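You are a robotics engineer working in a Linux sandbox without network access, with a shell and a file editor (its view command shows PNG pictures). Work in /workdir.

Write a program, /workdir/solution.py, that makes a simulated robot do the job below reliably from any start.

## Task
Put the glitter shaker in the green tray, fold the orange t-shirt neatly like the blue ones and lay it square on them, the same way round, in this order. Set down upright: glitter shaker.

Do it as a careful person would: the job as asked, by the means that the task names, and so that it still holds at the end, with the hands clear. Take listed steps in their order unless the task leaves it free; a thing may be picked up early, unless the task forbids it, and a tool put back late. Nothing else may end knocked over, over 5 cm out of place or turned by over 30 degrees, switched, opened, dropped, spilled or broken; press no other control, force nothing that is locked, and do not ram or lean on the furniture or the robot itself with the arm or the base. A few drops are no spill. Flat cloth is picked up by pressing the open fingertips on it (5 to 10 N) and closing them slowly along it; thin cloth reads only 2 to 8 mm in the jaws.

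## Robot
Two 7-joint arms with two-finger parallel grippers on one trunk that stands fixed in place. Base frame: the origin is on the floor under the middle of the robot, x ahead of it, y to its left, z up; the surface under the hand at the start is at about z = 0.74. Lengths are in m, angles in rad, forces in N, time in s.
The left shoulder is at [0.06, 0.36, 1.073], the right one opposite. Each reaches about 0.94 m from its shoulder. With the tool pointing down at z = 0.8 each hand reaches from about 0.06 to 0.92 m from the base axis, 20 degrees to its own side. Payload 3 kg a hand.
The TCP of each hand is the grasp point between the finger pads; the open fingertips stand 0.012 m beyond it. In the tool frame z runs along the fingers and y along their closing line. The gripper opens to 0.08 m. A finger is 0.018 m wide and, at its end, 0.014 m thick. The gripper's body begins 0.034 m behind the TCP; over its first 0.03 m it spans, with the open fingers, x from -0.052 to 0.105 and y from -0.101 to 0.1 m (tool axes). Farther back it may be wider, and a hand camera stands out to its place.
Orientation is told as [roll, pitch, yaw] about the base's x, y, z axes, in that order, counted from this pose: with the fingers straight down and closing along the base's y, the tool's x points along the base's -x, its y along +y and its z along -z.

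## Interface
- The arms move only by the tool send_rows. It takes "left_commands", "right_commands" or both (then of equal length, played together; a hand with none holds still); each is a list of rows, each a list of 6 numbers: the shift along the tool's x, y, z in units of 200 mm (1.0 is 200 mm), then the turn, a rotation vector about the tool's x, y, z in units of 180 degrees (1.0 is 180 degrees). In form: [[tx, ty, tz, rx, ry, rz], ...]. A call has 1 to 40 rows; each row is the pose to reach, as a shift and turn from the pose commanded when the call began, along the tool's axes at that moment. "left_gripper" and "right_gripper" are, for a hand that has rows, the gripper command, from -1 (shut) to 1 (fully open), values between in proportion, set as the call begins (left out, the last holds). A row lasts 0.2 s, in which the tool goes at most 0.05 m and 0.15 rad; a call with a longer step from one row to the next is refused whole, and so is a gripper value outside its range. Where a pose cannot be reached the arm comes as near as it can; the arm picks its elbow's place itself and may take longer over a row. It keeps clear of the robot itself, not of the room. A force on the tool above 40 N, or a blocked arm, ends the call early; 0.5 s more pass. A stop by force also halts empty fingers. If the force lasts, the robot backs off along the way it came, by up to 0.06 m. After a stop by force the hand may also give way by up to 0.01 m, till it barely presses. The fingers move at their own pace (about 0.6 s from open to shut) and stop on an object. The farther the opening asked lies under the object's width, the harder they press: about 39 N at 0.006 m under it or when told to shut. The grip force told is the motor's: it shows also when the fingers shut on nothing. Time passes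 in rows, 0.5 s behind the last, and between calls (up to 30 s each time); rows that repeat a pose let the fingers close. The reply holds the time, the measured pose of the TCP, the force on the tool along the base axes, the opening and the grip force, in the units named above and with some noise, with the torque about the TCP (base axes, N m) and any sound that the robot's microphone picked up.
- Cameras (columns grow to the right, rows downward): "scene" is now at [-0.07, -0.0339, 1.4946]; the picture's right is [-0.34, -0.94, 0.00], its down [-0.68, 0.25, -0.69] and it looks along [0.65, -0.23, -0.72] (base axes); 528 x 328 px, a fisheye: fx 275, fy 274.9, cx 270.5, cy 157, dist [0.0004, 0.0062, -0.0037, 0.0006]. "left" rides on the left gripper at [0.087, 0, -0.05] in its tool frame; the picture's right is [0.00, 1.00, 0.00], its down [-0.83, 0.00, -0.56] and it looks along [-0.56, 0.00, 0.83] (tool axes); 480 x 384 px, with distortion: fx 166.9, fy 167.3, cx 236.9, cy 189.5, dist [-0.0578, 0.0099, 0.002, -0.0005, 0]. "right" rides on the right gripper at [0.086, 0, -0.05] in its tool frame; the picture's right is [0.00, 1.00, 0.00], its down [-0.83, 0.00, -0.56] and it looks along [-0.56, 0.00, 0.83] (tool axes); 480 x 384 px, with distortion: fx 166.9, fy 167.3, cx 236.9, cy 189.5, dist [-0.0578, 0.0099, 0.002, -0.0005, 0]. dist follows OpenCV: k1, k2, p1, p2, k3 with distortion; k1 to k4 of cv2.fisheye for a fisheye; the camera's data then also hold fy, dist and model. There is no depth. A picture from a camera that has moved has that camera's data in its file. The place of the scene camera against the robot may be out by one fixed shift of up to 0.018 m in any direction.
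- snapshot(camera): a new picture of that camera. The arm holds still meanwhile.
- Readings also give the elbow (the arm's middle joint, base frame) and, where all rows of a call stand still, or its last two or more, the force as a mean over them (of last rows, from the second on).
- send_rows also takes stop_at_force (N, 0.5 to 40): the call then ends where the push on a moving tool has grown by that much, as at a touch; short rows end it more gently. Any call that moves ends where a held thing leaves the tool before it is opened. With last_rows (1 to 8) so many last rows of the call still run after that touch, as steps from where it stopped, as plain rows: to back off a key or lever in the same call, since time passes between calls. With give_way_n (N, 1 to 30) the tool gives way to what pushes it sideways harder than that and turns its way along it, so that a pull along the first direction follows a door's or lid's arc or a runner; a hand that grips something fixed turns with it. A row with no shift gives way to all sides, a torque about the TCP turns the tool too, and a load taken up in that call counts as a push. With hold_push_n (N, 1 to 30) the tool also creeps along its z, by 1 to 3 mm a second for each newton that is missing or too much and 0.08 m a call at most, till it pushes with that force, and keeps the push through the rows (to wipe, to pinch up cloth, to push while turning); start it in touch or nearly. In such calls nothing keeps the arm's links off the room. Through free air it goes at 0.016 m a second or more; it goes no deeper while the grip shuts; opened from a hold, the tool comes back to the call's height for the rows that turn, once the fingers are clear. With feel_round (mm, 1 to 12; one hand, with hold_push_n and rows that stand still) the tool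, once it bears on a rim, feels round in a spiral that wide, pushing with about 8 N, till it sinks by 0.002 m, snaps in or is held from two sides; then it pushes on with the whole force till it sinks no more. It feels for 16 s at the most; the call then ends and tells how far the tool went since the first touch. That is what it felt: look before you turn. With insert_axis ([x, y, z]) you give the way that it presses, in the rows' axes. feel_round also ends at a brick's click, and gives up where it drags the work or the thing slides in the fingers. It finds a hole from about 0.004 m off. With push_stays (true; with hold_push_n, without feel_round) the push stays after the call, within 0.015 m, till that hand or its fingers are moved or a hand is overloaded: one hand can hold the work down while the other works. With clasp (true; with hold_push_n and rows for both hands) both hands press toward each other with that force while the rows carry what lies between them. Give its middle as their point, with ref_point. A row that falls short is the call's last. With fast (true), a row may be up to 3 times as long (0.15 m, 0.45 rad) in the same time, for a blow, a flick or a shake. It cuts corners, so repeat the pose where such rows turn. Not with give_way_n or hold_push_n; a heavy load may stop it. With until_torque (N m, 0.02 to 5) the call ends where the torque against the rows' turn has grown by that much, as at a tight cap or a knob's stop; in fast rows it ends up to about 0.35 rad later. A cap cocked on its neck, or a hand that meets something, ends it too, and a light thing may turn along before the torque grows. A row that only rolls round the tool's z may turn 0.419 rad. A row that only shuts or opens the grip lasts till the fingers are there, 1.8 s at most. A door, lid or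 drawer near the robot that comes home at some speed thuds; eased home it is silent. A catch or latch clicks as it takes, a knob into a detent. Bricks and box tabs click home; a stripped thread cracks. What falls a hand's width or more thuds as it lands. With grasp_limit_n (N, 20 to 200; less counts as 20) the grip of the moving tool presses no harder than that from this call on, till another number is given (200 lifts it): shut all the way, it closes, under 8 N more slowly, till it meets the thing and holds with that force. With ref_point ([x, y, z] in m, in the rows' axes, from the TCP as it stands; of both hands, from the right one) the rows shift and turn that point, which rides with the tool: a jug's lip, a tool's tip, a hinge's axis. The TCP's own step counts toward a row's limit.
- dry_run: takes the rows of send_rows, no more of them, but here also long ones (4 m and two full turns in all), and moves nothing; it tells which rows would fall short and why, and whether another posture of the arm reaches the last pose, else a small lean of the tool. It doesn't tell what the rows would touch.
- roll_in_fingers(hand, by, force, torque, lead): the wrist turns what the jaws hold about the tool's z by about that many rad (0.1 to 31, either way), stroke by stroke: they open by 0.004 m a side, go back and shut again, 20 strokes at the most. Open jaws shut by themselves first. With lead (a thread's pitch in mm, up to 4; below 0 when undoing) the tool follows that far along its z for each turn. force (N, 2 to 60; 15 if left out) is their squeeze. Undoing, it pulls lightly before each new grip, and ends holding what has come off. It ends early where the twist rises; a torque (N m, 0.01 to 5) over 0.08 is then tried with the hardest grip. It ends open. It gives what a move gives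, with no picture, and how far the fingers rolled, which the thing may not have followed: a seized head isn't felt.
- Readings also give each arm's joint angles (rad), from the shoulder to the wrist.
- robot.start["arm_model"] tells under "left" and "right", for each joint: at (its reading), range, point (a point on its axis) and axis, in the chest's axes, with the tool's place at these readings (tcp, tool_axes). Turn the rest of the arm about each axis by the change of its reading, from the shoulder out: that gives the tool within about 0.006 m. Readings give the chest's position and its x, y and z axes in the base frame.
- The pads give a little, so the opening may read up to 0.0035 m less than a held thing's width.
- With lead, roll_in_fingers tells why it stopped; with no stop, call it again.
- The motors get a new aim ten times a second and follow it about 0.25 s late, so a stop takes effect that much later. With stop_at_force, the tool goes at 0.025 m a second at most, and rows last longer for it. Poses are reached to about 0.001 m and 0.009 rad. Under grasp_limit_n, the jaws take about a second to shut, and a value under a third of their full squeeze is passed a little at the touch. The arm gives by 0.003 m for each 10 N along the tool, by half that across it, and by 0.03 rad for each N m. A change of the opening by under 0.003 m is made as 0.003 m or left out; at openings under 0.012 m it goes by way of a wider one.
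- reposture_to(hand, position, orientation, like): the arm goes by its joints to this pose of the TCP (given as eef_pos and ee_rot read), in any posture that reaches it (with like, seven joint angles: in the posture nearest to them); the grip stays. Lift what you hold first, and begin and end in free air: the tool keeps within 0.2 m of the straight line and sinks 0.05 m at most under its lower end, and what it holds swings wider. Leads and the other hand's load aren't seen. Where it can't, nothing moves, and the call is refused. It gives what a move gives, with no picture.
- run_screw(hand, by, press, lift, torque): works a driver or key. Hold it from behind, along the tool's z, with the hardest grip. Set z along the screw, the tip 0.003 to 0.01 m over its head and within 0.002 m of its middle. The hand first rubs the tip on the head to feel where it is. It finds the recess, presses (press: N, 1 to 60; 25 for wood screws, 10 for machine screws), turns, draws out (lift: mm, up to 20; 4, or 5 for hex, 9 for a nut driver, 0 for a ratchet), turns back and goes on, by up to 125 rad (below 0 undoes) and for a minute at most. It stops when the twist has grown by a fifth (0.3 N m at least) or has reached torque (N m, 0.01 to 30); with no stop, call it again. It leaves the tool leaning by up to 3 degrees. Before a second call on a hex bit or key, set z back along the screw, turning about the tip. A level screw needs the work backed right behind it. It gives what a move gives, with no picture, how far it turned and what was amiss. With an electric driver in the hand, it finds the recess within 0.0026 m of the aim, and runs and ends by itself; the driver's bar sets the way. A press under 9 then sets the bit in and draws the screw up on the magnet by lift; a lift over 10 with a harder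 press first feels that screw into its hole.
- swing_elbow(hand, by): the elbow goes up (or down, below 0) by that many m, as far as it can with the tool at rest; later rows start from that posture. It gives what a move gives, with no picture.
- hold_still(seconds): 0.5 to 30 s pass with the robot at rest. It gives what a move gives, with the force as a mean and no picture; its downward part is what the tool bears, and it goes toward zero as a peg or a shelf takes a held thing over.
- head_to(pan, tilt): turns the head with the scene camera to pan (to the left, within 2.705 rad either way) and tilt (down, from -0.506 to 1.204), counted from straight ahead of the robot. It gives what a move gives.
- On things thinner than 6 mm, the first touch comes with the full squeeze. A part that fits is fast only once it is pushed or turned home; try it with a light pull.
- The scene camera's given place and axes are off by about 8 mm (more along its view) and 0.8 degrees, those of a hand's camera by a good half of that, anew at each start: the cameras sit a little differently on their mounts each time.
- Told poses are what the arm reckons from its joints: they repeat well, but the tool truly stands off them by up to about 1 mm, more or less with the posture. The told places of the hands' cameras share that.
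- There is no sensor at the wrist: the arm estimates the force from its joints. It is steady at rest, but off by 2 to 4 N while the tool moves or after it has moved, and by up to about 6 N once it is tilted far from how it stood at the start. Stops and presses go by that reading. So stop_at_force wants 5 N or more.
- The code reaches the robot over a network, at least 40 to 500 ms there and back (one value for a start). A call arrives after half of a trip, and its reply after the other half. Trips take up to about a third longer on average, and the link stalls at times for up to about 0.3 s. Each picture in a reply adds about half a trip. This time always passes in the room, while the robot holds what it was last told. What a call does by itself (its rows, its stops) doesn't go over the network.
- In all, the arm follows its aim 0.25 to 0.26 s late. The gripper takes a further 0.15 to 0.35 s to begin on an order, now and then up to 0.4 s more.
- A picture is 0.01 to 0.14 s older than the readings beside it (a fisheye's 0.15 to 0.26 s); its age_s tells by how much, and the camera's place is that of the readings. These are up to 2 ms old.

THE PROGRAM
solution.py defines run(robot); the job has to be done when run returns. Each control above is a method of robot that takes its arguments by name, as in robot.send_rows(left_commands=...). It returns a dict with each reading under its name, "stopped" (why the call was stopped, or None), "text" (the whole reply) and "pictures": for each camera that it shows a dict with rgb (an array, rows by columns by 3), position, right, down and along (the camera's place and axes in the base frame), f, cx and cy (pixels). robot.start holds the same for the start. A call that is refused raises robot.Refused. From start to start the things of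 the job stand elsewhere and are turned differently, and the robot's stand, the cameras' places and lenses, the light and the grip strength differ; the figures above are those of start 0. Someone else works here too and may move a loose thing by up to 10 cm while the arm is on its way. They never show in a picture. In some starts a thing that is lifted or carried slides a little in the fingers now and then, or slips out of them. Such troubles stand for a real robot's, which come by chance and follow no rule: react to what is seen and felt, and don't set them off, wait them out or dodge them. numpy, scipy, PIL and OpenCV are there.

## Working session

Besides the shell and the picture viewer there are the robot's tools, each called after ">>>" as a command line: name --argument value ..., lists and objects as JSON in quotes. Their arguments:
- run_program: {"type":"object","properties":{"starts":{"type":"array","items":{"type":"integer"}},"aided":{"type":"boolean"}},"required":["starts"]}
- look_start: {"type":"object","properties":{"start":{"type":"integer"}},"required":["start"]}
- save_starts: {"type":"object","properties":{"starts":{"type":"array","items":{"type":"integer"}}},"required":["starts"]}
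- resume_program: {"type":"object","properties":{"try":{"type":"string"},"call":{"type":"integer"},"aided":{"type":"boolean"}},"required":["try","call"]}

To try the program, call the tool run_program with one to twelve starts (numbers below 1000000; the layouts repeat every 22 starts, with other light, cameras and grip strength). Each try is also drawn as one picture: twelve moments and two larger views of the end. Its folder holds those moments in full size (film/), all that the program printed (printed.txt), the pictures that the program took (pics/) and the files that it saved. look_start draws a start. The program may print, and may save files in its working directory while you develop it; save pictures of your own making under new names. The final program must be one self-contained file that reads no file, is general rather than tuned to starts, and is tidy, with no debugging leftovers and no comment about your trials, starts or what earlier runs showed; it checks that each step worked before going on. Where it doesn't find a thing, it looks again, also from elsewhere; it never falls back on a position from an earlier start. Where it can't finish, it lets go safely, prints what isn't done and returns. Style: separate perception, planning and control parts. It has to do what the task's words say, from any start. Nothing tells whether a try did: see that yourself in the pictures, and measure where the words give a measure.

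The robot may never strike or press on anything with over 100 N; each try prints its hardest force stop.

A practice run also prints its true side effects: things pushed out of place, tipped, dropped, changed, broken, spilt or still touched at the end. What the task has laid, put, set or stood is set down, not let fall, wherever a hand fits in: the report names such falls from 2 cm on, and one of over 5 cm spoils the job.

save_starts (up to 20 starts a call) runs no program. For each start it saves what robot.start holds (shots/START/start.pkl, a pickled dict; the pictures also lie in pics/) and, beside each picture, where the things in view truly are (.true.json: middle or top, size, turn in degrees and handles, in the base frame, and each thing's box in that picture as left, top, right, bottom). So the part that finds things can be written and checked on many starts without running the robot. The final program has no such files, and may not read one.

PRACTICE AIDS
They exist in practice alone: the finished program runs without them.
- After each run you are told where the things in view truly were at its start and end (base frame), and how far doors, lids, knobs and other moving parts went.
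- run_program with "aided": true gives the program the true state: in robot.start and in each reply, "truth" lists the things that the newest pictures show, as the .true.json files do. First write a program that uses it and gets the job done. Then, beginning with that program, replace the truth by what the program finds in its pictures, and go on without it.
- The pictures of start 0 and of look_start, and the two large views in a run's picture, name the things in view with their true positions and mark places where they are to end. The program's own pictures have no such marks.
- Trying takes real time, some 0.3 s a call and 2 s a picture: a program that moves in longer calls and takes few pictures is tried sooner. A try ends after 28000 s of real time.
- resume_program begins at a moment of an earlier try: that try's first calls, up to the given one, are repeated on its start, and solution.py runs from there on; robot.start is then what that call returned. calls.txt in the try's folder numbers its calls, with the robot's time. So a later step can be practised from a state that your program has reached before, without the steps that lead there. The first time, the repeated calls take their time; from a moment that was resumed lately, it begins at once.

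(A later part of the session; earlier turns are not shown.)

```bash
cd /workdir; cat src/a_geom.py src/b_see.py
```

```text
"""Put the glitter shaker in the green tray, then fold the orange t-shirt onto the blue ones.

The shirt is shaken out by its sleeves and laid face down across the table, both sides are
folded in, and the strip is lifted by its shoulders and folded in half as it is laid on the pile.
The pile is slid within reach of both hands for that and slid back afterwards.
"""
import cv2
import numpy as np
from scipy.optimize import least_squares
from scipy.spatial.transform import Rotation

HANDS = ("left", "right")
QUARTER = np.pi / 2
TABLE = 0.74
SHAKER_HEIGHT, SHAKER_RADIUS = 0.052, 0.019
TRAY_RIM, TRAY_WIDE = TABLE + 0.025, 0.11
PILE_TOP, PILE_LONG, PILE_WIDE = TABLE + 0.041, 0.232, 0.21
SHIRT_LONG, NECK_OUT, WAIST_OUT, SLEEVE_OUT = 0.467, 0.055, 0.167, 0.26
STRIP_WIDE = 0.205


class Trouble(Exception):
    """A step did not work."""


# ---------------------------------------------------------------- geometry

def at(point, z):
    return np.array([point[0], point[1], z], float)


def way(angle):
    return np.array([np.cos(angle), np.sin(angle)])


def bearing(vector):
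    return float(np.arctan2(vector[1], vector[0]))


def length(vector):
    return float(np.linalg.norm(vector))


def wrap(angle):
    return (angle + np.pi) % (2 * np.pi) - np.pi


class Frame:
    """A place and a heading on the table: u runs along the heading, v to its left."""

    def __init__(self, origin, angle):
        self.origin, self.angle = np.array(origin[:2], float), float(angle)
        self.axes = np.array([way(angle), way(angle + QUARTER)])

    def point(self, u, v=0.0):
        return self.origin + u * self.axes[0] + v * self.axes[1]

    def world(self, points):
        return self.origin + np.asarray(points, float) @ self.axes

    def local(self, points):
        return (np.asarray(points, float) - self.origin) @ self.axes.T

    def moved(self, u=0.0, v=0.0, turn=0.0):
        return Frame(self.point(u, v), self.angle + turn)


def resample(polygon, spacing=0.002):
    closed = np.vstack([polygon, polygon[:1]])
    run = np.r_[0, np.cumsum(np.linalg.norm(np.diff(closed, axis=0), axis=1))]
    marks = np.arange(0, run[-1], spacing)
    return np.stack([np.interp(marks, run, closed[:, k]) for k in (0, 1)], 1)


def box(frame, long, wide):
    return resample(frame.world(np.array([[1, 1], [-1, 1], [-1, -1], [1, -1]]) * [long / 2, wide / 2]), 0.01)


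def area(polygon):
    return cv2.contourArea(polygon.astype(np.float32))


def middle(polygon):
    m = cv2.moments((polygon * 1000).astype(np.float32))
    return np.array([m["m10"], m["m01"]]) / m["m00"] / 1000


def main_axis(polygon, near):
    """The direction in which a shape is longest, the way round that lies closer to near."""
    m = cv2.moments((polygon * 1000).astype(np.float32))
    angle = 0.5 * np.arctan2(2 * m["mu11"], m["mu20"] - m["mu02"])
    return near + wrap(2 * (angle - near)) / 2


def gap(point, polygon):
    """Distance from a point to a shape, below zero inside it."""
    return -cv2.pointPolygonTest(polygon.astype(np.float32), (float(point[0]), float(point[1])), True)


def tip(polygon, angle, depth=0.003):
    """The point of a shape that lies farthest in a direction."""
    out = polygon @ way(angle)
    return polygon[out > out.max() - depth].mean(0)


def fit_line(x, y, tolerance):
    """Slope and offset of the line that most of the points follow."""
    fit = least_squares(lambda p: p[0] * x + p[1] - y, [0.0, np.median(y)], loss="cauchy", f_scale=tolerance)
    return fit.x


# Tool axes with the fingers straight down and closing along the base's y.
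DOWN = np.diag([-1.0, 1.0, -1.0])


def attitude(yaw, lean=(0.0, 0.0)):
    """Fingers down, turned by yaw, then leant so that their tips point along the level vector lean."""
    turn = Rotation.from_rotvec([lean[1], -lean[0], 0.0]) * Rotation.from_rotvec([0.0, 0.0, yaw])
    return turn.as_matrix() @ DOWN


def tool_axes(reading, hand):
    return Rotation.from_euler("xyz", reading[hand + "_ee_rot"]).as_matrix() @ DOWN


# ---------------------------------------------------------------- perception

# The middle between the open finger pads, in the axes of a hand camera that sits true on its mount.
PADS_MIDDLE = np.array([0.0, 0.0422, 0.0937])
PADS_APART = 0.092


class View:
    """One picture of a hand camera, with shapes read off it as outlines on a level plane."""

    def __init__(self, picture, shift=(0.0, 0.0, 0.0)):
        self.rgb = picture["rgb"]
        self.axes = np.array([picture[k] for k in ("right", "down", "along")], float)
        self.shift = np.array(shift, float)
        self.eye = np.array(picture["position"], float) + self.shift @ self.axes
        self.lens = np.array([[picture["f"], 0, picture["cx"]], [0, picture["fy"], picture["cy"]], [0, 0, 1.0]])
        self.dist = np.array(picture["dist"], float)
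        rows, columns = self.rgb.shape[:2]
        self.pixels = np.stack(np.meshgrid(np.arange(columns), np.arange(rows)), -1).astype(float)
        self.pad_row = int(self.image_of([PADS_MIDDLE - self.shift])[0, 1]) - 25
        self.colour = self.balanced()

    def image_of(self, seen):
        points = np.asarray(seen, float).reshape(-1, 1, 3)
        return cv2.projectPoints(points, np.zeros(3), np.zeros(3), self.lens, self.dist)[0].reshape(-1, 2)

    def project(self, points):
        return self.image_of((np.asarray(points, float) - self.eye) @ self.axes.T)

    def sights(self, pixels):
        flat = cv2.undistortPoints(np.asarray(pixels, float).reshape(-1, 1, 2), self.lens, self.dist).reshape(-1, 2)
        return np.c_[flat, np.ones(len(flat))]

    def on_plane(self, pixels, z):
        rays = self.sights(pixels) @ self.axes
        return self.eye[:2] + rays[:, :2] * ((z - self.eye[2]) / np.minimum(rays[:, 2], -1e-3))[:, None]

    def balanced(self):
        """The picture in units of the table top's colour, which is the brightest wide grey in it."""
        image = cv2.GaussianBlur(self.rgb.astype(np.float32), (0, 0), 0.7)
        sample = image[:self.pad_row:3, ::3].reshape(-1, 3)
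        grey = sample[np.ptp(sample, axis=1) < 0.3 * sample.max(1)]
        if len(grey) < 50:
            return image / image.mean()
        light = grey.sum(1)
        return image / np.median(grey[light >= np.percentile(light, 70)], axis=0)

    def score(self, name):
        """Above zero where a pixel has the named colour."""
        r, g, b = np.moveaxis(self.colour, -1, 0)
        total = r + g + b + 0.1
        if name == "orange":
            return np.minimum((r - b) / total - 0.16, (r - g) / total - 0.10)
        if name == "blue":
            return np.minimum((b - r) / total - 0.11, (b - g) / total - 0.04)
        if name == "green":
            return np.minimum((g - r) / total - 0.17, (g - b) / total - 0.10)
        return np.minimum.reduce([(g - b) / total - 0.065, (r - g) / total + 0.01, 0.11 - (r - g) / total])

    def shapes(self, name, z, least):
        """Outlines of the patches of a colour, largest first, each with whether it is seen whole."""
        score = cv2.resize(self.score(name)[:self.pad_row], None, fx=2, fy=2, interpolation=cv2.INTER_LINEAR)
        mask = cv2.morphologyEx((score > 0).astype(np.uint8), cv2.MORPH_OPEN, np.ones((5, 5), np.uint8))
        found = []
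        for contour in cv2.findContours(mask, cv2.RETR_EXTERNAL, cv2.CHAIN_APPROX_NONE)[0]:
            contour = contour.reshape(-1, 2)
            outline = self.on_plane(contour / 2.0 - 0.25, z)
            if len(contour) > 12 and np.abs(outline).max() < 2.5 and area(outline) > least:
                whole = contour.min() > 1 and (contour.max(0) < np.array(mask.shape[::-1]) - 2).all()
                found.append((resample(outline), bool(whole)))
        return sorted(found, key=lambda shape: -area(shape[0]))

    def sample(self, points):
        pixels = self.project(points.reshape(-1, 3)).reshape(*points.shape[:-1], 2).astype(np.float32)
        values = cv2.remap(self.colour, pixels[..., 0], pixels[..., 1], cv2.INTER_LINEAR)
        seen = (pixels > 0).all(-1) & (pixels[..., 0] < self.rgb.shape[1] - 1) & (pixels[..., 1] < self.pad_row)
        return values, seen


def camera_shift(picture):
    """How far a hand camera sits off its told place, from where it shows the open finger pads."""
    view = View(picture)
    light = cv2.GaussianBlur(view.rgb.max(2).astype(np.float32), (0, 0), 0.8)
    across = np.array([PADS_APART / 2, 0.0, 0.0])
    pads = []
    for u, v in view.image_of([PADS_MIDDLE - across, PADS_MIDDLE + across]).round().astype(int):
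        patch = light[v - 40:v + 41, u - 36:u + 37]
        black = np.percentile(patch, 5)
        mask = (patch < black + max(10.0, 0.28 * (np.median(patch) - black))).astype(np.uint8)
        mask = cv2.morphologyEx(mask, cv2.MORPH_CLOSE, np.ones((3, 3), np.uint8))
        mask = cv2.morphologyEx(mask, cv2.MORPH_OPEN, cv2.getStructuringElement(cv2.MORPH_ELLIPSE, (7, 7)))
        count, _, stats, centres = cv2.connectedComponentsWithStats(mask)
        if count < 2:
            return None
        k = 1 + np.argmax(stats[1:, cv2.CC_STAT_AREA])
        if not 600 < stats[k, cv2.CC_STAT_AREA] < 1450 or stats[k, cv2.CC_STAT_HEIGHT] > 50:
            return None
        pads.append(centres[k] + [u - 36, v - 40])
    first, second = view.sights(pads)
    return PADS_MIDDLE - (first + second) / 2 * PADS_APART / (second[0] - first[0])


def table_edge(views):
    """The table's near edge as x = slope * y + offset: where the dark floor ends."""
    found = []
    xs = np.arange(0.40, 0.72, 0.002)
    for view in views:
        ys = view.eye[1] + np.arange(-0.25, 0.25, 0.01)
        grid = np.stack([*np.meshgrid(xs, ys), np.full((len(ys), len(xs)), TABLE)], -1)
        values, seen = view.sample(grid)
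        light = values.min(-1)
        for y, row, known in zip(ys, light, seen):
            rise = np.where(known[8:] & known[:-8], np.log((row[8:] + 0.05) / (row[:-8] + 0.05)), 0.0)
            strong = np.flatnonzero(rise > 0.45)
            if len(strong):
                span = slice(strong[0], strong[0] + 14)
                found.append((y, xs[span][np.argmax(np.diff(row[span]))] + 0.001))
    if len(found) < 20:
        return None
    y, x = np.array(found).T
    return fit_line(y, x, 0.002)


def find_tray(view):
    for outline, whole in view.shapes("green", TRAY_RIM - 0.005, 0.006):
        centre, size, angle = cv2.minAreaRect(outline.astype(np.float32))
        if whole and 0.09 < min(size) and max(size) < 0.15:
            return Frame(centre, np.radians(angle))
    return None


def find_shaker(view, edge, floor=TABLE):
    """The foot of the standing shaker, from the gold of the side that faces the camera."""
    prints = [outline for name in ("blue", "orange") for outline, _ in view.shapes(name, TABLE + 0.02, 0.01)]
    for outline, whole in view.shapes("gold", floor + 0.002, 0.0002):
        spokes = outline - view.eye[:2]
        ahead = bearing(spokes.mean(0))
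        sides = wrap(np.arctan2(spokes[:, 1], spokes[:, 0]) - ahead)
        distance = np.linalg.norm(spokes, axis=1).min() + SHAKER_RADIUS
        foot = view.eye[:2] + distance * way(ahead + (sides.min() + sides.max()) / 2)
        wide = 2 * distance * np.sin(np.ptp(sides) / 2)
        on_table = edge + 0.01 < foot[0] < edge + 0.55 and -0.75 < foot[1] < 0.62
        if whole and on_table and 0.026 < wide < 0.048 and all(gap(foot, other) > -0.02 for other in prints):
            return foot
    return None


def find_pile(view):
    """The top shirt of the pile, headed toward its collar, which lies away from the robot."""
    for outline, whole in view.shapes("blue", PILE_TOP - 0.006, 0.03):
        if whole:
            frame, long, _ = square_up(outline)
            return Frame(frame.point((PILE_LONG - long) / 2), frame.angle)
    return None


def square_up(outline, near=0.0):
    """The frame, length and width of the rectangle that the sides of a folded shirt follow."""
    angle = np.radians(cv2.minAreaRect(outline.astype(np.float32))[2])
    frame = Frame(middle(outline), near + wrap(4 * (angle - near)) / 4)
    for _ in range(3):
        points = frame.local(outline)
        half = np.abs(points).max(0)
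        offsets, turns = np.zeros((2, 2)), []
        for k in (0, 1):
            for j, side in enumerate((-1, 1)):
                edge = points[(side * points[:, k] > 0.5 * half[k]) & (np.abs(points[:, 1 - k]) < 0.7 * half[1 - k])]
                slope, offsets[k, j] = fit_line(edge[:, 1 - k], edge[:, k], 0.003)
                if (k, side) != (0, 1):
                    turns.append(slope if k else -slope)
        frame = Frame(frame.world(offsets.mean(1)), frame.angle + np.mean(turns))
    return (frame, *np.ptp(offsets, axis=1))


def find_shirt(view, z=TABLE + 0.006):
    shapes = view.shapes("orange", z, 0.012)
    return shapes[0] if shapes else (None, False)



def long_side(points, side, first, last):
    """Slope and offset of one straight side of a shape that is given in a frame running along it."""
    edge = points[(side * points[:, 1] > 0.03) & (first < points[:, 0]) & (points[:, 0] < last)]
    if len(edge) < 10:
        raise Trouble("the shirt does not lie as it should")
    return fit_line(edge[:, 0], edge[:, 1], 0.003)


def short_end(points):
    """Where a shape that is given in a frame running along it begins."""
    end = points[(np.abs(points[:, 1]) < 0.065) & (points[:, 0] < 0.15)]
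    if len(end) < 10:
        raise Trouble("the shirt does not lie as it should")
    return np.median(end[:, 0])


def fit_half_folded(outline, frame):
    """The middle line of the shirt with its near side folded in, from the hem: by its far side and its collar."""
    for _ in range(2):
        points = frame.local(outline)
        side = long_side(points, -1, 0.1, 0.24) @ [0.17, 1.0]
        waist = np.array([0.17, side + WAIST_OUT])
        neck = tip(points[points[:, 1] < waist[1]], -0.3) + [0.0, NECK_OUT]
        frame = Frame(frame.world(neck), frame.angle + bearing(neck - waist)).moved(-SHIRT_LONG)
    return frame


def fit_strip(outline, frame):
    """The frame and width of the shirt with both sides folded in: from the collar toward the hem."""
    for _ in range(3):
        points = frame.local(outline)
        left, right = (long_side(points, side, 0.05, 0.25) for side in (1, -1))
        slope, offset = (left + right) / 2
        frame = frame.moved(short_end(points), offset, np.arctan(slope))
    return frame, (left - right) @ [0.08, 1.0]


def fit_waist(outline, frame):
    """The frame moved sideways onto the middle of the strip that runs through it, and the strip's width there."""
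    for _ in range(2):
        points = frame.local(outline)
        left, right = (long_side(points, side, -0.04, 0.09) for side in (1, -1))
        slope, offset = (left + right) / 2
        frame = frame.moved(0.0, offset, np.clip(np.arctan(slope) / 2, -0.04, 0.04))
    return frame, left[1] - right[1]
```

```bash
cd /workdir; cat src/c_plan.py
```

```text
# ---------------------------------------------------------------- planning

SHOULDER = {"left": np.array([0.06, 0.36, 1.073]), "right": np.array([0.06, -0.36, 1.073])}
WRIST_REACH, WRIST_BACK, WRIST_OFFSET = 0.705, 0.207, 0.088
UPRIGHT_REACH = 0.79
OPEN = 0.08
SHAKER_GRIP = 0.026
CLEAR = TABLE + 0.13

# Places on the flat shirt: u from the hem toward the neck, v toward the side that is folded first.
SLEEVE_SPAN = 0.47
SIDE_HOLD = {"left": np.array([0.355, 0.256]), "right": np.array([0.012, 0.158])}
SIDE_YAW = {"left": 0.6, "right": QUARTER}
LAY_SLANT = (0.75, 0.18, 0.2)
SLOW = 0.007
CREASE = {"left": STRIP_WIDE / 2, "right": 0.09}
NEAR_LOSS, FAR_LOSS = {"left": 0.018, "right": 0.024}, {"left": 0.025, "right": 0.04}
STRIP_HEADING, TURN_PRESS = -0.70, 0.26
PAIR_APART, SHOULDER_PINCH, WAIST_PINCH = 0.16, 0.022, 0.185
WAIST = [0.2, 0.16, 0.055, 0.0]
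PILE_DRAG, LAY_FROM = 0.016, 0.11


class Pose:
    """A place of the TCP with a yaw and a lean; without a lean, the least that reaches is taken."""

    def __init__(self, place, yaw, lean=None):
        self.place, self.yaw = np.array(place, float), float(yaw)
        self.lean = None if lean is None else np.array(lean, float)

    def shifted(self, level=(0.0, 0.0), up=0.0):
        return Pose(self.place + at(level, up), self.yaw, self.lean)


def reach(hand, point):
    return length(np.asarray(point)[:2] - SHOULDER[hand][:2])


def lean_for(hand, place, toward=None, given=(0.0, 0.0)):
    """The least lean, on top of a given one and toward a bearing or else away from the shoulder, to get to a place."""
    toward = way(bearing(place - SHOULDER[hand]) if toward is None else toward)
    leans = given + np.outer(np.arange(0.0, 1.2, 0.005), toward)
    angles = np.linalg.norm(leans, axis=1)
    axes = np.c_[leans * np.sinc(angles / np.pi)[:, None], -np.cos(angles)]
    wrists = place - WRIST_BACK * axes - SHOULDER[hand]
    along = (wrists * axes).sum(1)
    stretch = np.hypot(along, np.linalg.norm(wrists - along[:, None] * axes, axis=1) - WRIST_OFFSET)
    return leans[np.argmax(stretch <= max(WRIST_REACH, stretch.min()))]


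def touching(hand, point, yaw, opening, lean=None, floor=TABLE):
    """The pose in which both open fingertips press on cloth; a lean keeps them level with each other."""
    if lean is None:
        place = at(point, floor + 0.014)
        outward = yaw if np.cos(yaw - bearing(place - SHOULDER[hand])) > 0 else yaw + np.pi
        lean = lean_for(hand, place, outward)
    up = attitude(yaw, lean)[2]
    below = 0.009 * abs(up[0]) + (opening / 2 + 0.014) * abs(up[1]) - 0.012 * up[2]
    return Pose(at(point, floor + 0.001 + below), yaw, lean)


def lean_over(point, yaw, shaker):
    """The lean that lifts the camera side of a hand on the table above the shaker, if that stands under it."""
    out, beside = Frame(point, yaw + np.pi).local(shaker)
    if not 0.0 < out < 0.14 or abs(beside) > 0.135:
        return None
    return -way(yaw) * min(np.arctan2(0.018, out - SHAKER_RADIUS), 0.45)


def look_pose(hand, point, height, yaw=0.0, ahead=0.0):
    """The pose that has the hand's camera over a point, or short of it by ahead."""
    return Pose(at(point + (0.087 - ahead) * way(yaw), height), yaw)


def clearance(points, obstacles):
    return min([gap(point, shape) for point in points for shape in obstacles] + [1.0])


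def shaker_grasp(hand, foot, obstacles, tilt):
    """The grasp from above whose open fingers keep farthest from the other things."""
    outward = bearing(at(foot, 0.0) - SHOULDER[hand])
    inward = -1.0 if hand == "left" else 1.0
    tilt = max(tilt, length(lean_for(hand, at(foot, TABLE + SHAKER_GRIP))))
    yaws = outward + np.arange(-0.5, 0.51, 0.25) if tilt else inward * np.arange(-0.5, 2.1, 0.25)

    def merit(yaw):
        fingers = [foot + side * 0.047 * way(yaw + QUARTER) for side in (-1, 1)]
        return min(clearance(fingers, obstacles), 0.03) - 0.003 * abs(yaw)

    yaw = max(yaws, key=merit)
    return Pose(at(foot, TABLE + SHAKER_GRIP), yaw, tilt * way(yaw))


def handover_spot(edge, obstacles, start):
    """A free place on the table that both hands reach upright."""
    spots = [np.array([x, y]) for x in np.arange(edge + 0.04, 0.8, 0.01) for y in np.arange(-0.3, 0.3, 0.01)]
    spots = [spot for spot in spots if max(reach(hand, spot) for hand in HANDS) < UPRIGHT_REACH]
    return max(spots, key=lambda spot: min(clearance([spot], obstacles), spot[0] - edge, 0.07)
               - 0.02 * length(spot - start))


def sleeve_pinch(hand, outline, angle):
    """The pinch on the sleeve that ends the heap on this hand's side; angle runs from right to left."""
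    if hand == "right":
        point = Frame(tip(outline, angle + np.pi, 0.008), angle).point(0.019, 0.002)
        return touching(hand, point, angle, 0.052, lean_for(hand, at(point, TABLE + 0.014), angle + np.pi))
    return touching(hand, Frame(tip(outline, angle), angle).point(-0.005, 0.005), angle - np.pi, 0.04)


def room_lacking(pinch, tray):
    """How far the heap has to be drawn away from the tray for the left hand's fingers to fit in."""
    rim = box(tray, TRAY_WIDE, TRAY_WIDE)
    for away in np.arange(0.0, 0.08, 0.005):
        place = Frame(pinch.place, pinch.yaw).moved(away)
        if clearance([place.point(0.0, v) for v in (-0.034, 0.0, 0.034)], [rim]) > 0.018:
            break
    return away


def abreast(x, y, z, apart, **more):
    """Both hands side by side, cameras outward."""
    return dict(left=Pose([x, y + apart / 2, z], -QUARTER), right=Pose([x, y - apart / 2, z], QUARTER), **more)


def shake_out(y, edge):
    """From the heap up until the shirt hangs by its sleeves, then onto the table over its edge, hem last."""
    return [abreast(0.68, y, TABLE + 0.43, SLEEVE_SPAN),
            abreast(edge - 0.04, y, TABLE + 0.43, SLEEVE_SPAN, step=0.035, hold=2),
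            abreast(edge - 0.04, y, TABLE + 0.35, SLEEVE_SPAN, step=0.03),
            abreast(edge + 0.08, y, TABLE + 0.33, SLEEVE_SPAN),
            abreast(0.86, y, TABLE + 0.15 + (edge - 0.56), SLEEVE_SPAN)]


def hem_pinch(outline):
    """The pinch on the left corner of a hem that lies toward the robot."""
    corner = tip(outline, 0.75 * np.pi)
    hem = outline[(outline[:, 1] < corner[1] - 0.03) & (outline[:, 1] > corner[1] - 0.2)
                  & (outline[:, 0] < corner[0] + 0.05)]
    angle = -np.arctan(fit_line(hem[:, 1], hem[:, 0], 0.003)[0]) if len(hem) > 20 else 0.0
    return touching("right", Frame(corner, angle).point(0.013, -0.013), angle, 0.04)


def folding_place(edge, tray):
    """Where the flat shirt is to lie: collar toward the tray, the far sleeve within the left hand's reach."""
    neck = min(box(tray, TRAY_WIDE, TRAY_WIDE)[:, 1].min() - 0.025, 0.26)
    sleeve_y = neck - SHIRT_LONG + 0.34
    sleeve_x = SHOULDER["left"][0] + np.sqrt(0.855**2 - (SHOULDER["left"][1] - sleeve_y)**2) + 0.035
    return Frame([min(edge + 0.02 + STRIP_WIDE / 2, sleeve_x - SLEEVE_OUT), neck - SHIRT_LONG], QUARTER)


def side_held(shirt, slant, landed, slack=0.0, **more):
    """Hands on one sleeve and hem corner, with the shirt lying flat up to a slanted line and hanging from there."""
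    rise = np.array([-np.sin(slant), np.cos(slant)])
    poses = {}
    for hand, held in SIDE_HOLD.items():
        height = (held - [SHIRT_LONG / 2, landed]) @ rise
        poses[hand] = Pose(at(shirt.world(held - rise * height), TABLE + 0.005 + height + slack), SIDE_YAW[hand])
    return dict(poses, **more)


def fold_over(shirt, held, yaws, loss):
    """Arcs that take held places of the shirt over its creases; loss is the cloth that bend and pinch use up."""
    stages = []
    for angle in (0.7, 1.3, 1.9, 2.4, 2.9):
        stage = {}
        for hand, (u, v) in held.items():
            radius = v - np.sign(v) * (CREASE[hand] + loss[hand] / 2)
            height = max(0.005 + 0.7 * abs(radius) * np.sin(angle), 0.028)
            stage[hand] = Pose(at(shirt.point(u, v - radius + radius * np.cos(angle)), TABLE + height), yaws[hand])
        stages.append(stage)
    return stages


def side_hang(y, slant, z, **more):
    """The shirt hanging by one sleeve and hem corner, with its hem end raised by slant."""
    span = SIDE_HOLD["left"] - SIDE_HOLD["right"]
    apart, lower = length(span) * way(bearing(span) - slant)
    return dict(left=Pose([0.72, y, TABLE + z], SIDE_YAW["left"]),
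                right=Pose([0.72, y - apart, TABLE + z - lower], SIDE_YAW["right"]), **more)


def lay_sideways(shirt):
    """From the first lay up into a hang that lets the collar fall open, then down across the table and over a crease."""
    steep, collar, hem = LAY_SLANT
    y = shirt.point(SIDE_HOLD["left"][0] + 0.04)[1]
    rise = [dict(left=Pose([0.82, y, TABLE + 0.24], -1.3), right=Pose([0.57, y - 0.17, TABLE + 0.21], 0.5)),
            dict(left=Pose([0.76, y, TABLE + 0.41], -0.6), right=Pose([0.62, y - 0.29, TABLE + 0.38], 1.1)),
            side_hang(y, steep, 0.50, hold=6)]
    level = [side_hang(y, (steep + collar) / 2, 0.53, step=SLOW), side_hang(y, collar, 0.545, step=SLOW)]
    flat = {hand: Pose(at(shirt.world(held), TABLE + 0.03), SIDE_YAW[hand]) for hand, held in SIDE_HOLD.items()}
    lay = [side_held(shirt, collar, -0.27, 0.03, step=0.02, hold=2), side_held(shirt, collar, -0.23, 0.015),
           side_held(shirt, collar, -0.19), side_held(shirt, hem, -0.16, step=0.012, hold=2), side_held(shirt, hem, -0.115),
           side_held(shirt, 0.28, -0.04), side_held(shirt, 0.12, 0.05), side_held(shirt, 0.0, 0.105), dict(flat, step=0.03)]
    taut = dict(SIDE_HOLD, left=SIDE_HOLD["left"] + [0.012, 0.0])
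    return rise, level, lay, fold_over(shirt, taut, SIDE_YAW, NEAR_LOSS)


def far_side_holds(shirt, outline):
    """Where the far sleeve and the far side by the hem are pinched, on the shirt and as poses."""
    points = shirt.local(outline)
    sleeve = tip(points, -QUARTER) + [-0.012, 0.035]
    while reach("left", shirt.world(sleeve)) > 0.845 and sleeve[1] < -0.18:
        sleeve += [0.001, 0.003]
    corner = tip(points[points[:, 0] < 0.15], -QUARTER - 0.5)
    held = {"left": sleeve, "right": corner + [0.025, 0.012]}
    yaws = {"left": bearing(at(shirt.world(held["left"]), 0.0) - SHOULDER["left"]), "right": shirt.angle}
    return held, {hand: touching(hand, shirt.world(held[hand]), yaws[hand], 0.036) for hand in HANDS}


def pair(frame, u, z, splay=0.2, apart=PAIR_APART):
    """Both hands side by side across a frame, cameras outward and wrists apart."""
    poses = {}
    for hand, side in zip(HANDS, (1, -1)):
        place = at(frame.point(u, side * apart / 2), z)
        poses[hand] = Pose(place, frame.angle - side * QUARTER, lean_for(hand, place, given=-side * splay * frame.axes[1]))
    return poses


def turning_presses(strip, shaker):
    """Fingertips on the collar end and on the middle of the strip, to slide it round."""
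    neck = strip.point(0.045)
    return {"left": touching("left", neck, strip.angle, 0.05, lean_over(neck, strip.angle, shaker)),
            "right": touching("right", strip.point(TURN_PRESS), strip.angle + QUARTER, 0.06)}


def strip_stop(strip, edge, shaker):
    """Where the strip is slid to: hem away from the pile, and room for both hands at its shoulders."""
    stop = Frame([edge + 0.078, strip.origin[1]], STRIP_HEADING)
    for _ in range(40):
        along, out = stop.local(shaker) - [SHOULDER_PINCH, PAIR_APART / 2]
        if reach("right", stop.point(TURN_PRESS)) < 0.845 and max(-along, out) > 0.13:
            break
        stop = Frame(stop.origin - [0.0, 0.005], stop.angle)
    return stop


def between(start, goal, share):
    return Frame(start.origin + share * (goal.origin - start.origin), start.angle + share * (goal.angle - start.angle))


def turning_place(edge, tray, shaker):
    """Where the strip is laid face up, hem over the table's edge: the frame of the hands as they let go."""
    y = min(0.09, box(tray, TRAY_WIDE, TRAY_WIDE)[:, 1].min() - STRIP_WIDE / 2 - 0.025)
    if shaker[0] < 0.72:
        y = min(y, shaker[1] - 0.22)
    across = y - PAIR_APART / 2 - SHOULDER["right"][1]
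    return Frame([SHOULDER["right"][0] + np.sqrt(0.855**2 - across**2), y], 0.0)


def turn_over(strip, place, edge):
    """From the shoulder pinch up into a hang, down before the table's edge, and out along the table."""
    on_table = place.origin[0] - edge
    rise = [pair(strip, SHOULDER_PINCH + u, TABLE + z) for u, z in ((0.0, 0.08), (0.06, 0.24), (0.13, 0.40))]
    rise += [pair(Frame(strip.point(0.10), strip.angle / 2), 0.0, TABLE + 0.49),
             dict(pair(place, -on_table - 0.04, TABLE + 0.49), step=0.03, hold=3)]
    way_out = ((-on_table - 0.04, on_table + 0.01), (0.03 - on_table, on_table - 0.015), (-0.03, 0.055), (0.0, 0.04))
    return rise, [pair(place, u, TABLE + z) for u, z in way_out]


def pushed(pile, travel, turn):
    """Where the pile gets to when it is pushed sideways along an arc, to its left if travel is above zero."""
    chord = Frame(pile.origin, pile.angle + turn / 2)
    return Frame(chord.point(0.0, travel * np.sinc(turn / (2 * np.pi))), pile.angle + turn)


def pushing_point(pile, travel, offset, off=0.0):
    return pile.point(offset, -np.sign(travel) * (PILE_WIDE / 2 + 0.012 + off))


def push_offset(pile, travel, turn):
    """Where along its side the pile is pushed, and by how much the fingers then lack the lever for the turn."""
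    wanted = PILE_DRAG * turn / travel
    stations = [pushed(pile, share * travel, share * turn) for share in (0.0, 0.33, 0.67, 1.0)]
    farthest = max(reach("right", pushing_point(station, travel, 0.0)) for station in stations)
    offset = np.clip(min(wanted, UPRIGHT_REACH + 0.015 - farthest), -0.05, 0.05)
    return offset, max(abs(wanted - offset) - 0.035, 0.0)


def best_push(pile, travels, cost):
    pushes = [(travel, turn) for travel in travels for turn in np.arange(-1.2, 1.21, 0.03)]
    pushes = sorted(pushes, key=lambda push: cost(pushed(pile, *push), *push))
    return min(pushes[:400], key=lambda push: cost(pushed(pile, *push), *push) + 2 * push_offset(pile, *push)[1])


def laying_reach(pile):
    return reach("left", pile.point(LAY_FROM, PAIR_APART / 2))


def fetching_push(pile, waist, edge):
    """The push that brings the pile under both hands, clear of the strip and of the hand that will lift that."""
    camera = waist.point(0.0, -PAIR_APART / 2 - 0.105)

    def cost(stop, travel, turn):
        corners = stop.world(np.array([[1, 1], [-1, 1], [-1, -1], [1, -1]]) * [PILE_LONG / 2, PILE_WIDE / 2])
        faults = [laying_reach(stop) - 0.845, 2 * (corners[:, 1].max() - waist.origin[1] + STRIP_WIDE / 2 + 0.03),
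                  2 * (0.03 - gap(camera, corners)), (edge - 0.03 - corners[:, 0].min()) / 2, (stop.angle - 0.65) / 4]
        return np.maximum(faults, 0.0).sum() + 0.05 * travel + 0.02 * abs(turn)
    return best_push(pile, np.arange(0.02, 0.42, 0.008), cost)


def returning_push(pile, home):
    def cost(stop, travel, turn):
        return length(stop.origin - home.origin) + 0.06 * abs(stop.angle - home.angle)
    return best_push(pile, -np.arange(0.012, 0.42, 0.005), cost)


def push_path(pile, travel, turn):
    """Poses of the open right hand at the pile's side: above, down beside it, along the push, and off again.

    On the way back the hand leans away from the pile, to stay clear of the shirt on top.
    The fingertips keep low, where they do not ride up the rounded side.
    """
    offset = push_offset(pile, travel, turn)[0]
    tilt, low = (0.0, 0.005) if travel > 0 else (0.45, 0.001)

    def hand(share, off=0.0, up=0.0):
        now = pushed(pile, share * travel, share * turn)
        point = pushing_point(now, travel, offset, off)
        lean = lean_for("right", at(point, TABLE + 0.02), given=-tilt * now.axes[1])
        return {"right": touching("right", point, now.angle + QUARTER, OPEN, lean, TABLE + low + up)}
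    return ([hand(0.0, 0.03, 0.12), hand(0.0, 0.03, 0.06)], hand(0.0, 0.03),
            [hand(share) for share in np.linspace(0, 1, 9)])


def lay_folded(waist, pile):
    """From the pinch at the waist up until both halves hang, then onto the pile: far end first, fold last."""
    splay, apart, _, extra = WAIST
    def over(u, z, share=1.0, **more):
        return dict(pair(pile, u, PILE_TOP + z, splay + share * extra, apart), **more)
    rise = [pair(waist, 0.0, TABLE + 0.10, splay + extra / 2, apart), pair(waist, 0.04, TABLE + 0.24, splay + extra, apart), dict(pair(waist, 0.04, PILE_TOP + 0.27, splay + extra, apart), hold=2),
            over(LAY_FROM, 0.27, hold=3)]
    return rise, [over(LAY_FROM, 0.235, hold=2), over(0.08, 0.21), over(0.0, 0.13, 0.7), over(-0.07, 0.05, 0.0), over(-0.097, 0.022, 0.0)]
```

```bash
cd /workdir; cat src/d_ctrl.py src/z_dev.py
```

```text
# ---------------------------------------------------------------- control

class Arms:
    """Moves the hands through poses, and keeps the pose last commanded and the last readings."""

    def __init__(self, robot):
        self.robot = robot
        self.reading = robot.start
        self.pose = {}
        for hand in HANDS:
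            self.adopt(hand)

    def adopt(self, hand):
        axes = tool_axes(self.reading, hand)
        fingers = axes[:, 2]
        lean = way(bearing(fingers)) * np.arctan2(length(fingers[:2]), -fingers[2])
        level = Rotation.from_rotvec([-lean[1], lean[0], 0.0]).as_matrix() @ axes
        usual = -1.2 if hand == "left" else 1.2
        self.pose[hand] = Pose(self.reading[hand + "_eef_pos"], usual + wrap(bearing(-level[:, 0]) - usual), lean)

    def width(self, hand):
        return self.reading[hand + "_grip_width"]

    def rows(self, hand, path):
        start = self.pose[hand]
        back = attitude(start.yaw, start.lean).T
        return [np.r_[back @ (pose.place - start.place) / 0.2,
                      Rotation.from_matrix(back @ attitude(pose.yaw, pose.lean)).as_rotvec() / np.pi].tolist()
                for pose in path]

    def play(self, paths, grip=None, **options):
        """Sends the paths; returns why they ended early, or None."""
        while next(iter(paths.values())):
            call = {hand + "_commands": self.rows(hand, path[:40]) for hand, path in paths.items()}
            for hand, opening in (grip or {}).items():
                call[hand + "_gripper"] = float(np.clip(2 * opening / OPEN - 1, -1, 1))
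            self.reading = self.robot.send_rows(**call, **options)
            if self.reading["stopped"] or "approached as far" in self.reading["text"]:
                for hand in paths:
                    self.adopt(hand)
                return str(self.reading["stopped"] or "") or self.go_on(paths, **options)
            self.pose.update({hand: path[:40][-1] for hand, path in paths.items()})
            paths = {hand: path[40:] for hand, path in paths.items()}
        return None

    def go_on(self, paths, **options):
        """Plays the rest of paths of which a row fell short, unless that was by much."""
        off = np.max([[length(pose.place - self.pose[hand].place) for pose in path] for hand, path in paths.items()], 0)
        nearest = int(np.argmin(off[:40]))
        if off[nearest] > 0.025:
            return "out of reach"
        rest = [dict(zip(paths, poses)) for poses in zip(*paths.values())][nearest + 2:]
        return self.attempt(*rest, **options) if rest else None

    def trace(self, stages, step, hands):
        now = {hand: self.pose[hand] for hand in HANDS if hand in hands or any(hand in stage for stage in stages)}
        paths = {hand: [] for hand in now}
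        for stage in stages:
            goal = {hand: stage.get(hand, now[hand]) for hand in now}
            goal = {hand: Pose(g.place, g.yaw, lean_for(hand, g.place) if g.lean is None else g.lean)
                    for hand, g in goal.items()}
            count = max(max(length(goal[hand].place - a.place) / stage.get("step", step),
                            np.hypot(goal[hand].yaw - a.yaw, length(goal[hand].lean - a.lean)) / 0.135)
                        for hand, a in now.items())
            for hand, a in now.items():
                b = goal[hand]
                for s in np.linspace(0, 1, int(count) + 2)[1:]:
                    paths[hand].append(Pose(a.place + s * (b.place - a.place), a.yaw + s * (b.yaw - a.yaw),
                                            a.lean + s * (b.lean - a.lean)))
                paths[hand] += [b] * stage.get("hold", 0)
            now = goal
        return paths

    def attempt(self, *stages, step=0.047, grip=None, **options):
        return self.play(self.trace(stages, step, grip or {}), grip, **options)

    def move(self, *stages, **options):
        ended = self.attempt(*stages, **options)
        if ended:
            raise Trouble("a move ended early: " + ended)

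    def grip(self, openings, **options):
        return self.play({hand: [self.pose[hand]] for hand in openings}, openings, **options)

    def raised(self, by, hands=HANDS, level=(0.0, 0.0)):
        return {hand: self.pose[hand].shifted(level, by) for hand in hands}

    def press(self, poses):
        """Sets fingertips on cloth, and trims their height till the arm gives as it does under some 7 N."""
        self.move({hand: pose.shifted(up=0.012) for hand, pose in poses.items()}, dict(poses, step=0.006), step=0.035)
        for _ in range(3):
            give = {hand: self.reading[hand + "_eef_pos"][2] - self.pose[hand].place[2] for hand in poses}
            trim = {hand: self.pose[hand].shifted(up=np.clip(by - 0.0022, -0.002, 0.004))
                    for hand, by in give.items() if abs(by - 0.0022) > 0.0009}
            if not trim:
                break
            self.move(trim)

    def holds_cloth(self, hand):
        return 0.0014 < self.width(hand) < 0.02

    def pinch(self, poses):
        """Pinches up cloth under the open fingers; returns the hands that got none."""
        self.press(poses)
        self.grip({hand: 0.0 for hand in poses})
        self.attempt(self.raised(0.015, poses), step=0.01)
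        return [hand for hand in poses if not self.holds_cloth(hand)]

    def carry(self, *stages, step=0.04):
        """Moves cloth that is held in both hands."""
        self.move(*stages, step=step)
        if not all(self.holds_cloth(hand) for hand in HANDS):
            raise Trouble("the shirt slipped out of the fingers")

    def let_go(self, hands, level=(0.0, 0.0)):
        self.grip({hand: 0.03 for hand in hands})
        self.move(self.raised(0.01, hands, level), self.raised(0.09, hands, level), step=0.035)


class Eyes:
    """Takes pictures with the hand cameras, each corrected for how it sits on its mount."""

    def __init__(self, robot, arms):
        self.robot, self.arms = robot, arms
        self.shifts = {hand: [] for hand in HANDS}
        for hand in HANDS:
            self.calibrate(hand, robot.start["pictures"].get(hand))

    def calibrate(self, hand, picture):
        if picture and self.arms.width(hand) > OPEN - 0.001 and len(self.shifts[hand]) < 5:
            shift = camera_shift(picture)
            if shift is not None:
                self.shifts[hand].append(shift)

    def view(self, hand):
        picture = self.robot.snapshot(camera=hand)["pictures"][hand]
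        self.calibrate(hand, picture)
        return View(picture, np.median(self.shifts[hand] or [np.zeros(3)], axis=0))

    def search(self, what, find, places):
        """Looks from one pose after the other till find has an answer."""
        for hand, pose in places:
            if pose is not None:
                self.arms.move({hand: pose})
            found = find(self.view(hand))
            if found is not None:
                return found
        raise Trouble("cannot find " + what)


# ================= development harness
import os, pickle, time, traceback
START = int(os.path.basename(os.getcwd()).split('start')[-1]) if 'start' in os.path.basename(os.getcwd()) else -1
FILM = set(); import sys; _out = sys.stdout
PICS = {}; TAG = ['x', 0]; T0 = time.time()
def brief(truth):
    out = []
    for t in truth or []:
        n = t['name']
        if n == 'orange t-shirt': out.append('shirt ABCD %s N %s' % (t['own_corners'], t['neck']))
        elif n in ('glitter shaker', 'small tray', 'folded blue t-shirt'): out.append('%s %s %s %s' % (n[:7], t['centre'], t['yaw'], t.get('tilt')))
    return ' | '.join(out)
class Spy:
    def __init__(s, robot): s.r = robot; s.start = robot.start; s.Refused = robot.Refused; s.calls = 0
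    def __getattr__(s, k): return getattr(s.r, k)
    def send_rows(s, **kw):
        r = s.r.send_rows(**kw); s.calls += 1
        hs = [h for h in HANDS if h + '_commands' in kw]
        print('  %d t%.0f n%d' % (s.calls, r['clock'], len(kw[hs[0] + '_commands'])), *['%s%s F%s w%s' % (h[0], r[h + '_eef_pos'], r[h + '_contact_force'], r[h + '_grip_width']) for h in hs])
        for l in r['text'].split('\n'):
            if l and not l.startswith(('stops so far', 'left_', 'right_', 'chest', 'head', 'clock', 'left joints', 'right joints', 'truth')): print('  >>', l[:260])
        if TAG[0] in FILM and len(kw[hs[0] + '_commands']) > 6: s.snapshot('scene')
        return r
    def snapshot(s, camera):
        r = s.r.snapshot(camera=camera); s.calls += 1
        name = '%s%d%s' % (TAG[0], TAG[1], camera[0]); TAG[1] += 1
        p = dict(r['pictures'][camera]); p['things'] = r.get('truth'); PICS[name] = p; p['name'] = name; s.last = p
        for t in r.get('truth') or []:
            if t['name'] == 'orange t-shirt': p['truth'] = t
        print('  %d PIC' % s.calls, name, brief(r.get('truth')))
        return r
_view = Eyes.view
def view(self, hand):
    v = _view(self, hand); p = self.robot.last; p['told'] = p['position']; p['position'] = v.eye; p['shift'] = v.shift
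    return v
Eyes.view = view
def state(job):
    d = {k: (('F', v.origin, v.angle) if isinstance(v, Frame) else v) for k, v in job.__dict__.items() if k not in ('arms', 'eyes')}
    return dict(job=d, shifts=job.eyes.shifts, pose={h: (p.place, p.yaw, p.lean) for h, p in job.arms.pose.items()})
def restore(job, st):
    for k, v in st['job'].items(): setattr(job, k, Frame(v[1], v[2]) if isinstance(v, tuple) and len(v) == 3 and isinstance(v[0], str) else v)
    job.eyes.shifts = st['shifts']; job.arms.pose = {h: Pose(*p) for h, p in st['pose'].items()}
def dev_run(robot, steps, st=None):
    spy = Spy(robot); robot.start.setdefault('pictures', {}); job = Job(spy); states = {}
    sys.stdout = open('log.txt', 'w', buffering=1); verdict = 'DONE'
    if st: restore(job, st)
    else: robot.head_to(pan=0.0, tilt=0.7); spy.calls += 1
    try:
        for tag, step in steps:
            TAG[:] = [tag, 0]; print('== %s call %d real %.0f' % (tag, spy.calls, time.time() - T0))
            states[tag] = dict(state(job), call=spy.calls)
            getattr(job, step)() if isinstance(step, str) else step(job)
        states['end'] = dict(state(job), call=spy.calls)
        print('DONE real %.0f' % (time.time() - T0))
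    except Exception as e:
        print('FAIL', tag, repr(e)); traceback.print_exc(file=sys.stdout); verdict = 'FAIL %s %r' % (tag, e)
    pickle.dump(PICS, open('pics.pkl', 'wb')); pickle.dump(states, open('states.pkl', 'wb'))
    sys.stdout = _out; print(verdict[:160])
def overview(job):
    y = job.shirt.origin[1]
    job.arms.move(dict(left=Pose([0.66, y + 0.35, 1.04], 0.0), right=Pose([0.66, y + 0.04, 1.04], 0.0)))
    job.eyes.view('left'); job.eyes.view('right')
def top_view(job):
    x, y = job.pile.origin
    job.arms.move(dict(left=PARKED['left']), dict(right=Pose([x - 0.02, y, 1.02], 0.0)), grip={'right': OPEN})
    job.eyes.view('right')
    job.arms.robot.last['pile'] = (job.pile.origin, job.pile.angle)
    T = job.arms.robot.last['things'] or []
    blue = sorted([t for t in T if 'blue' in t['name']], key=lambda t: -t['centre'][2])
    P = Frame(blue[0]['centre'], np.radians(blue[0]['yaw'] + 90)) if blue else job.pile
    job.arms.robot.last['pile'] = (P.origin, P.angle)
    for t in T:
        if 'orange' in t['name']: print('bundle', (1000 * P.local(np.array(t['corners'])[:, :2])).round().astype(int).tolist(), 'neck', (1000 * P.local(t['neck'][:2])).round().astype(int).tolist(), 'top', t['top_z'], 'home', (1000 * (P.origin - job.pile_home.origin)).round().astype(int).tolist(), round(np.degrees(P.angle - job.pile_home.angle)))
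STEPS = [('a','survey'),('b','place_shaker'),('c','spread_shirt'),('d','fold_near_side'),('e','fold_far_side'),('f','turn_strip'),('g','turn_face_up'),('h','fetch_pile'),('i','lay_on_pile'),('j',top_view),('k','return_pile'),('l',top_view)]
```

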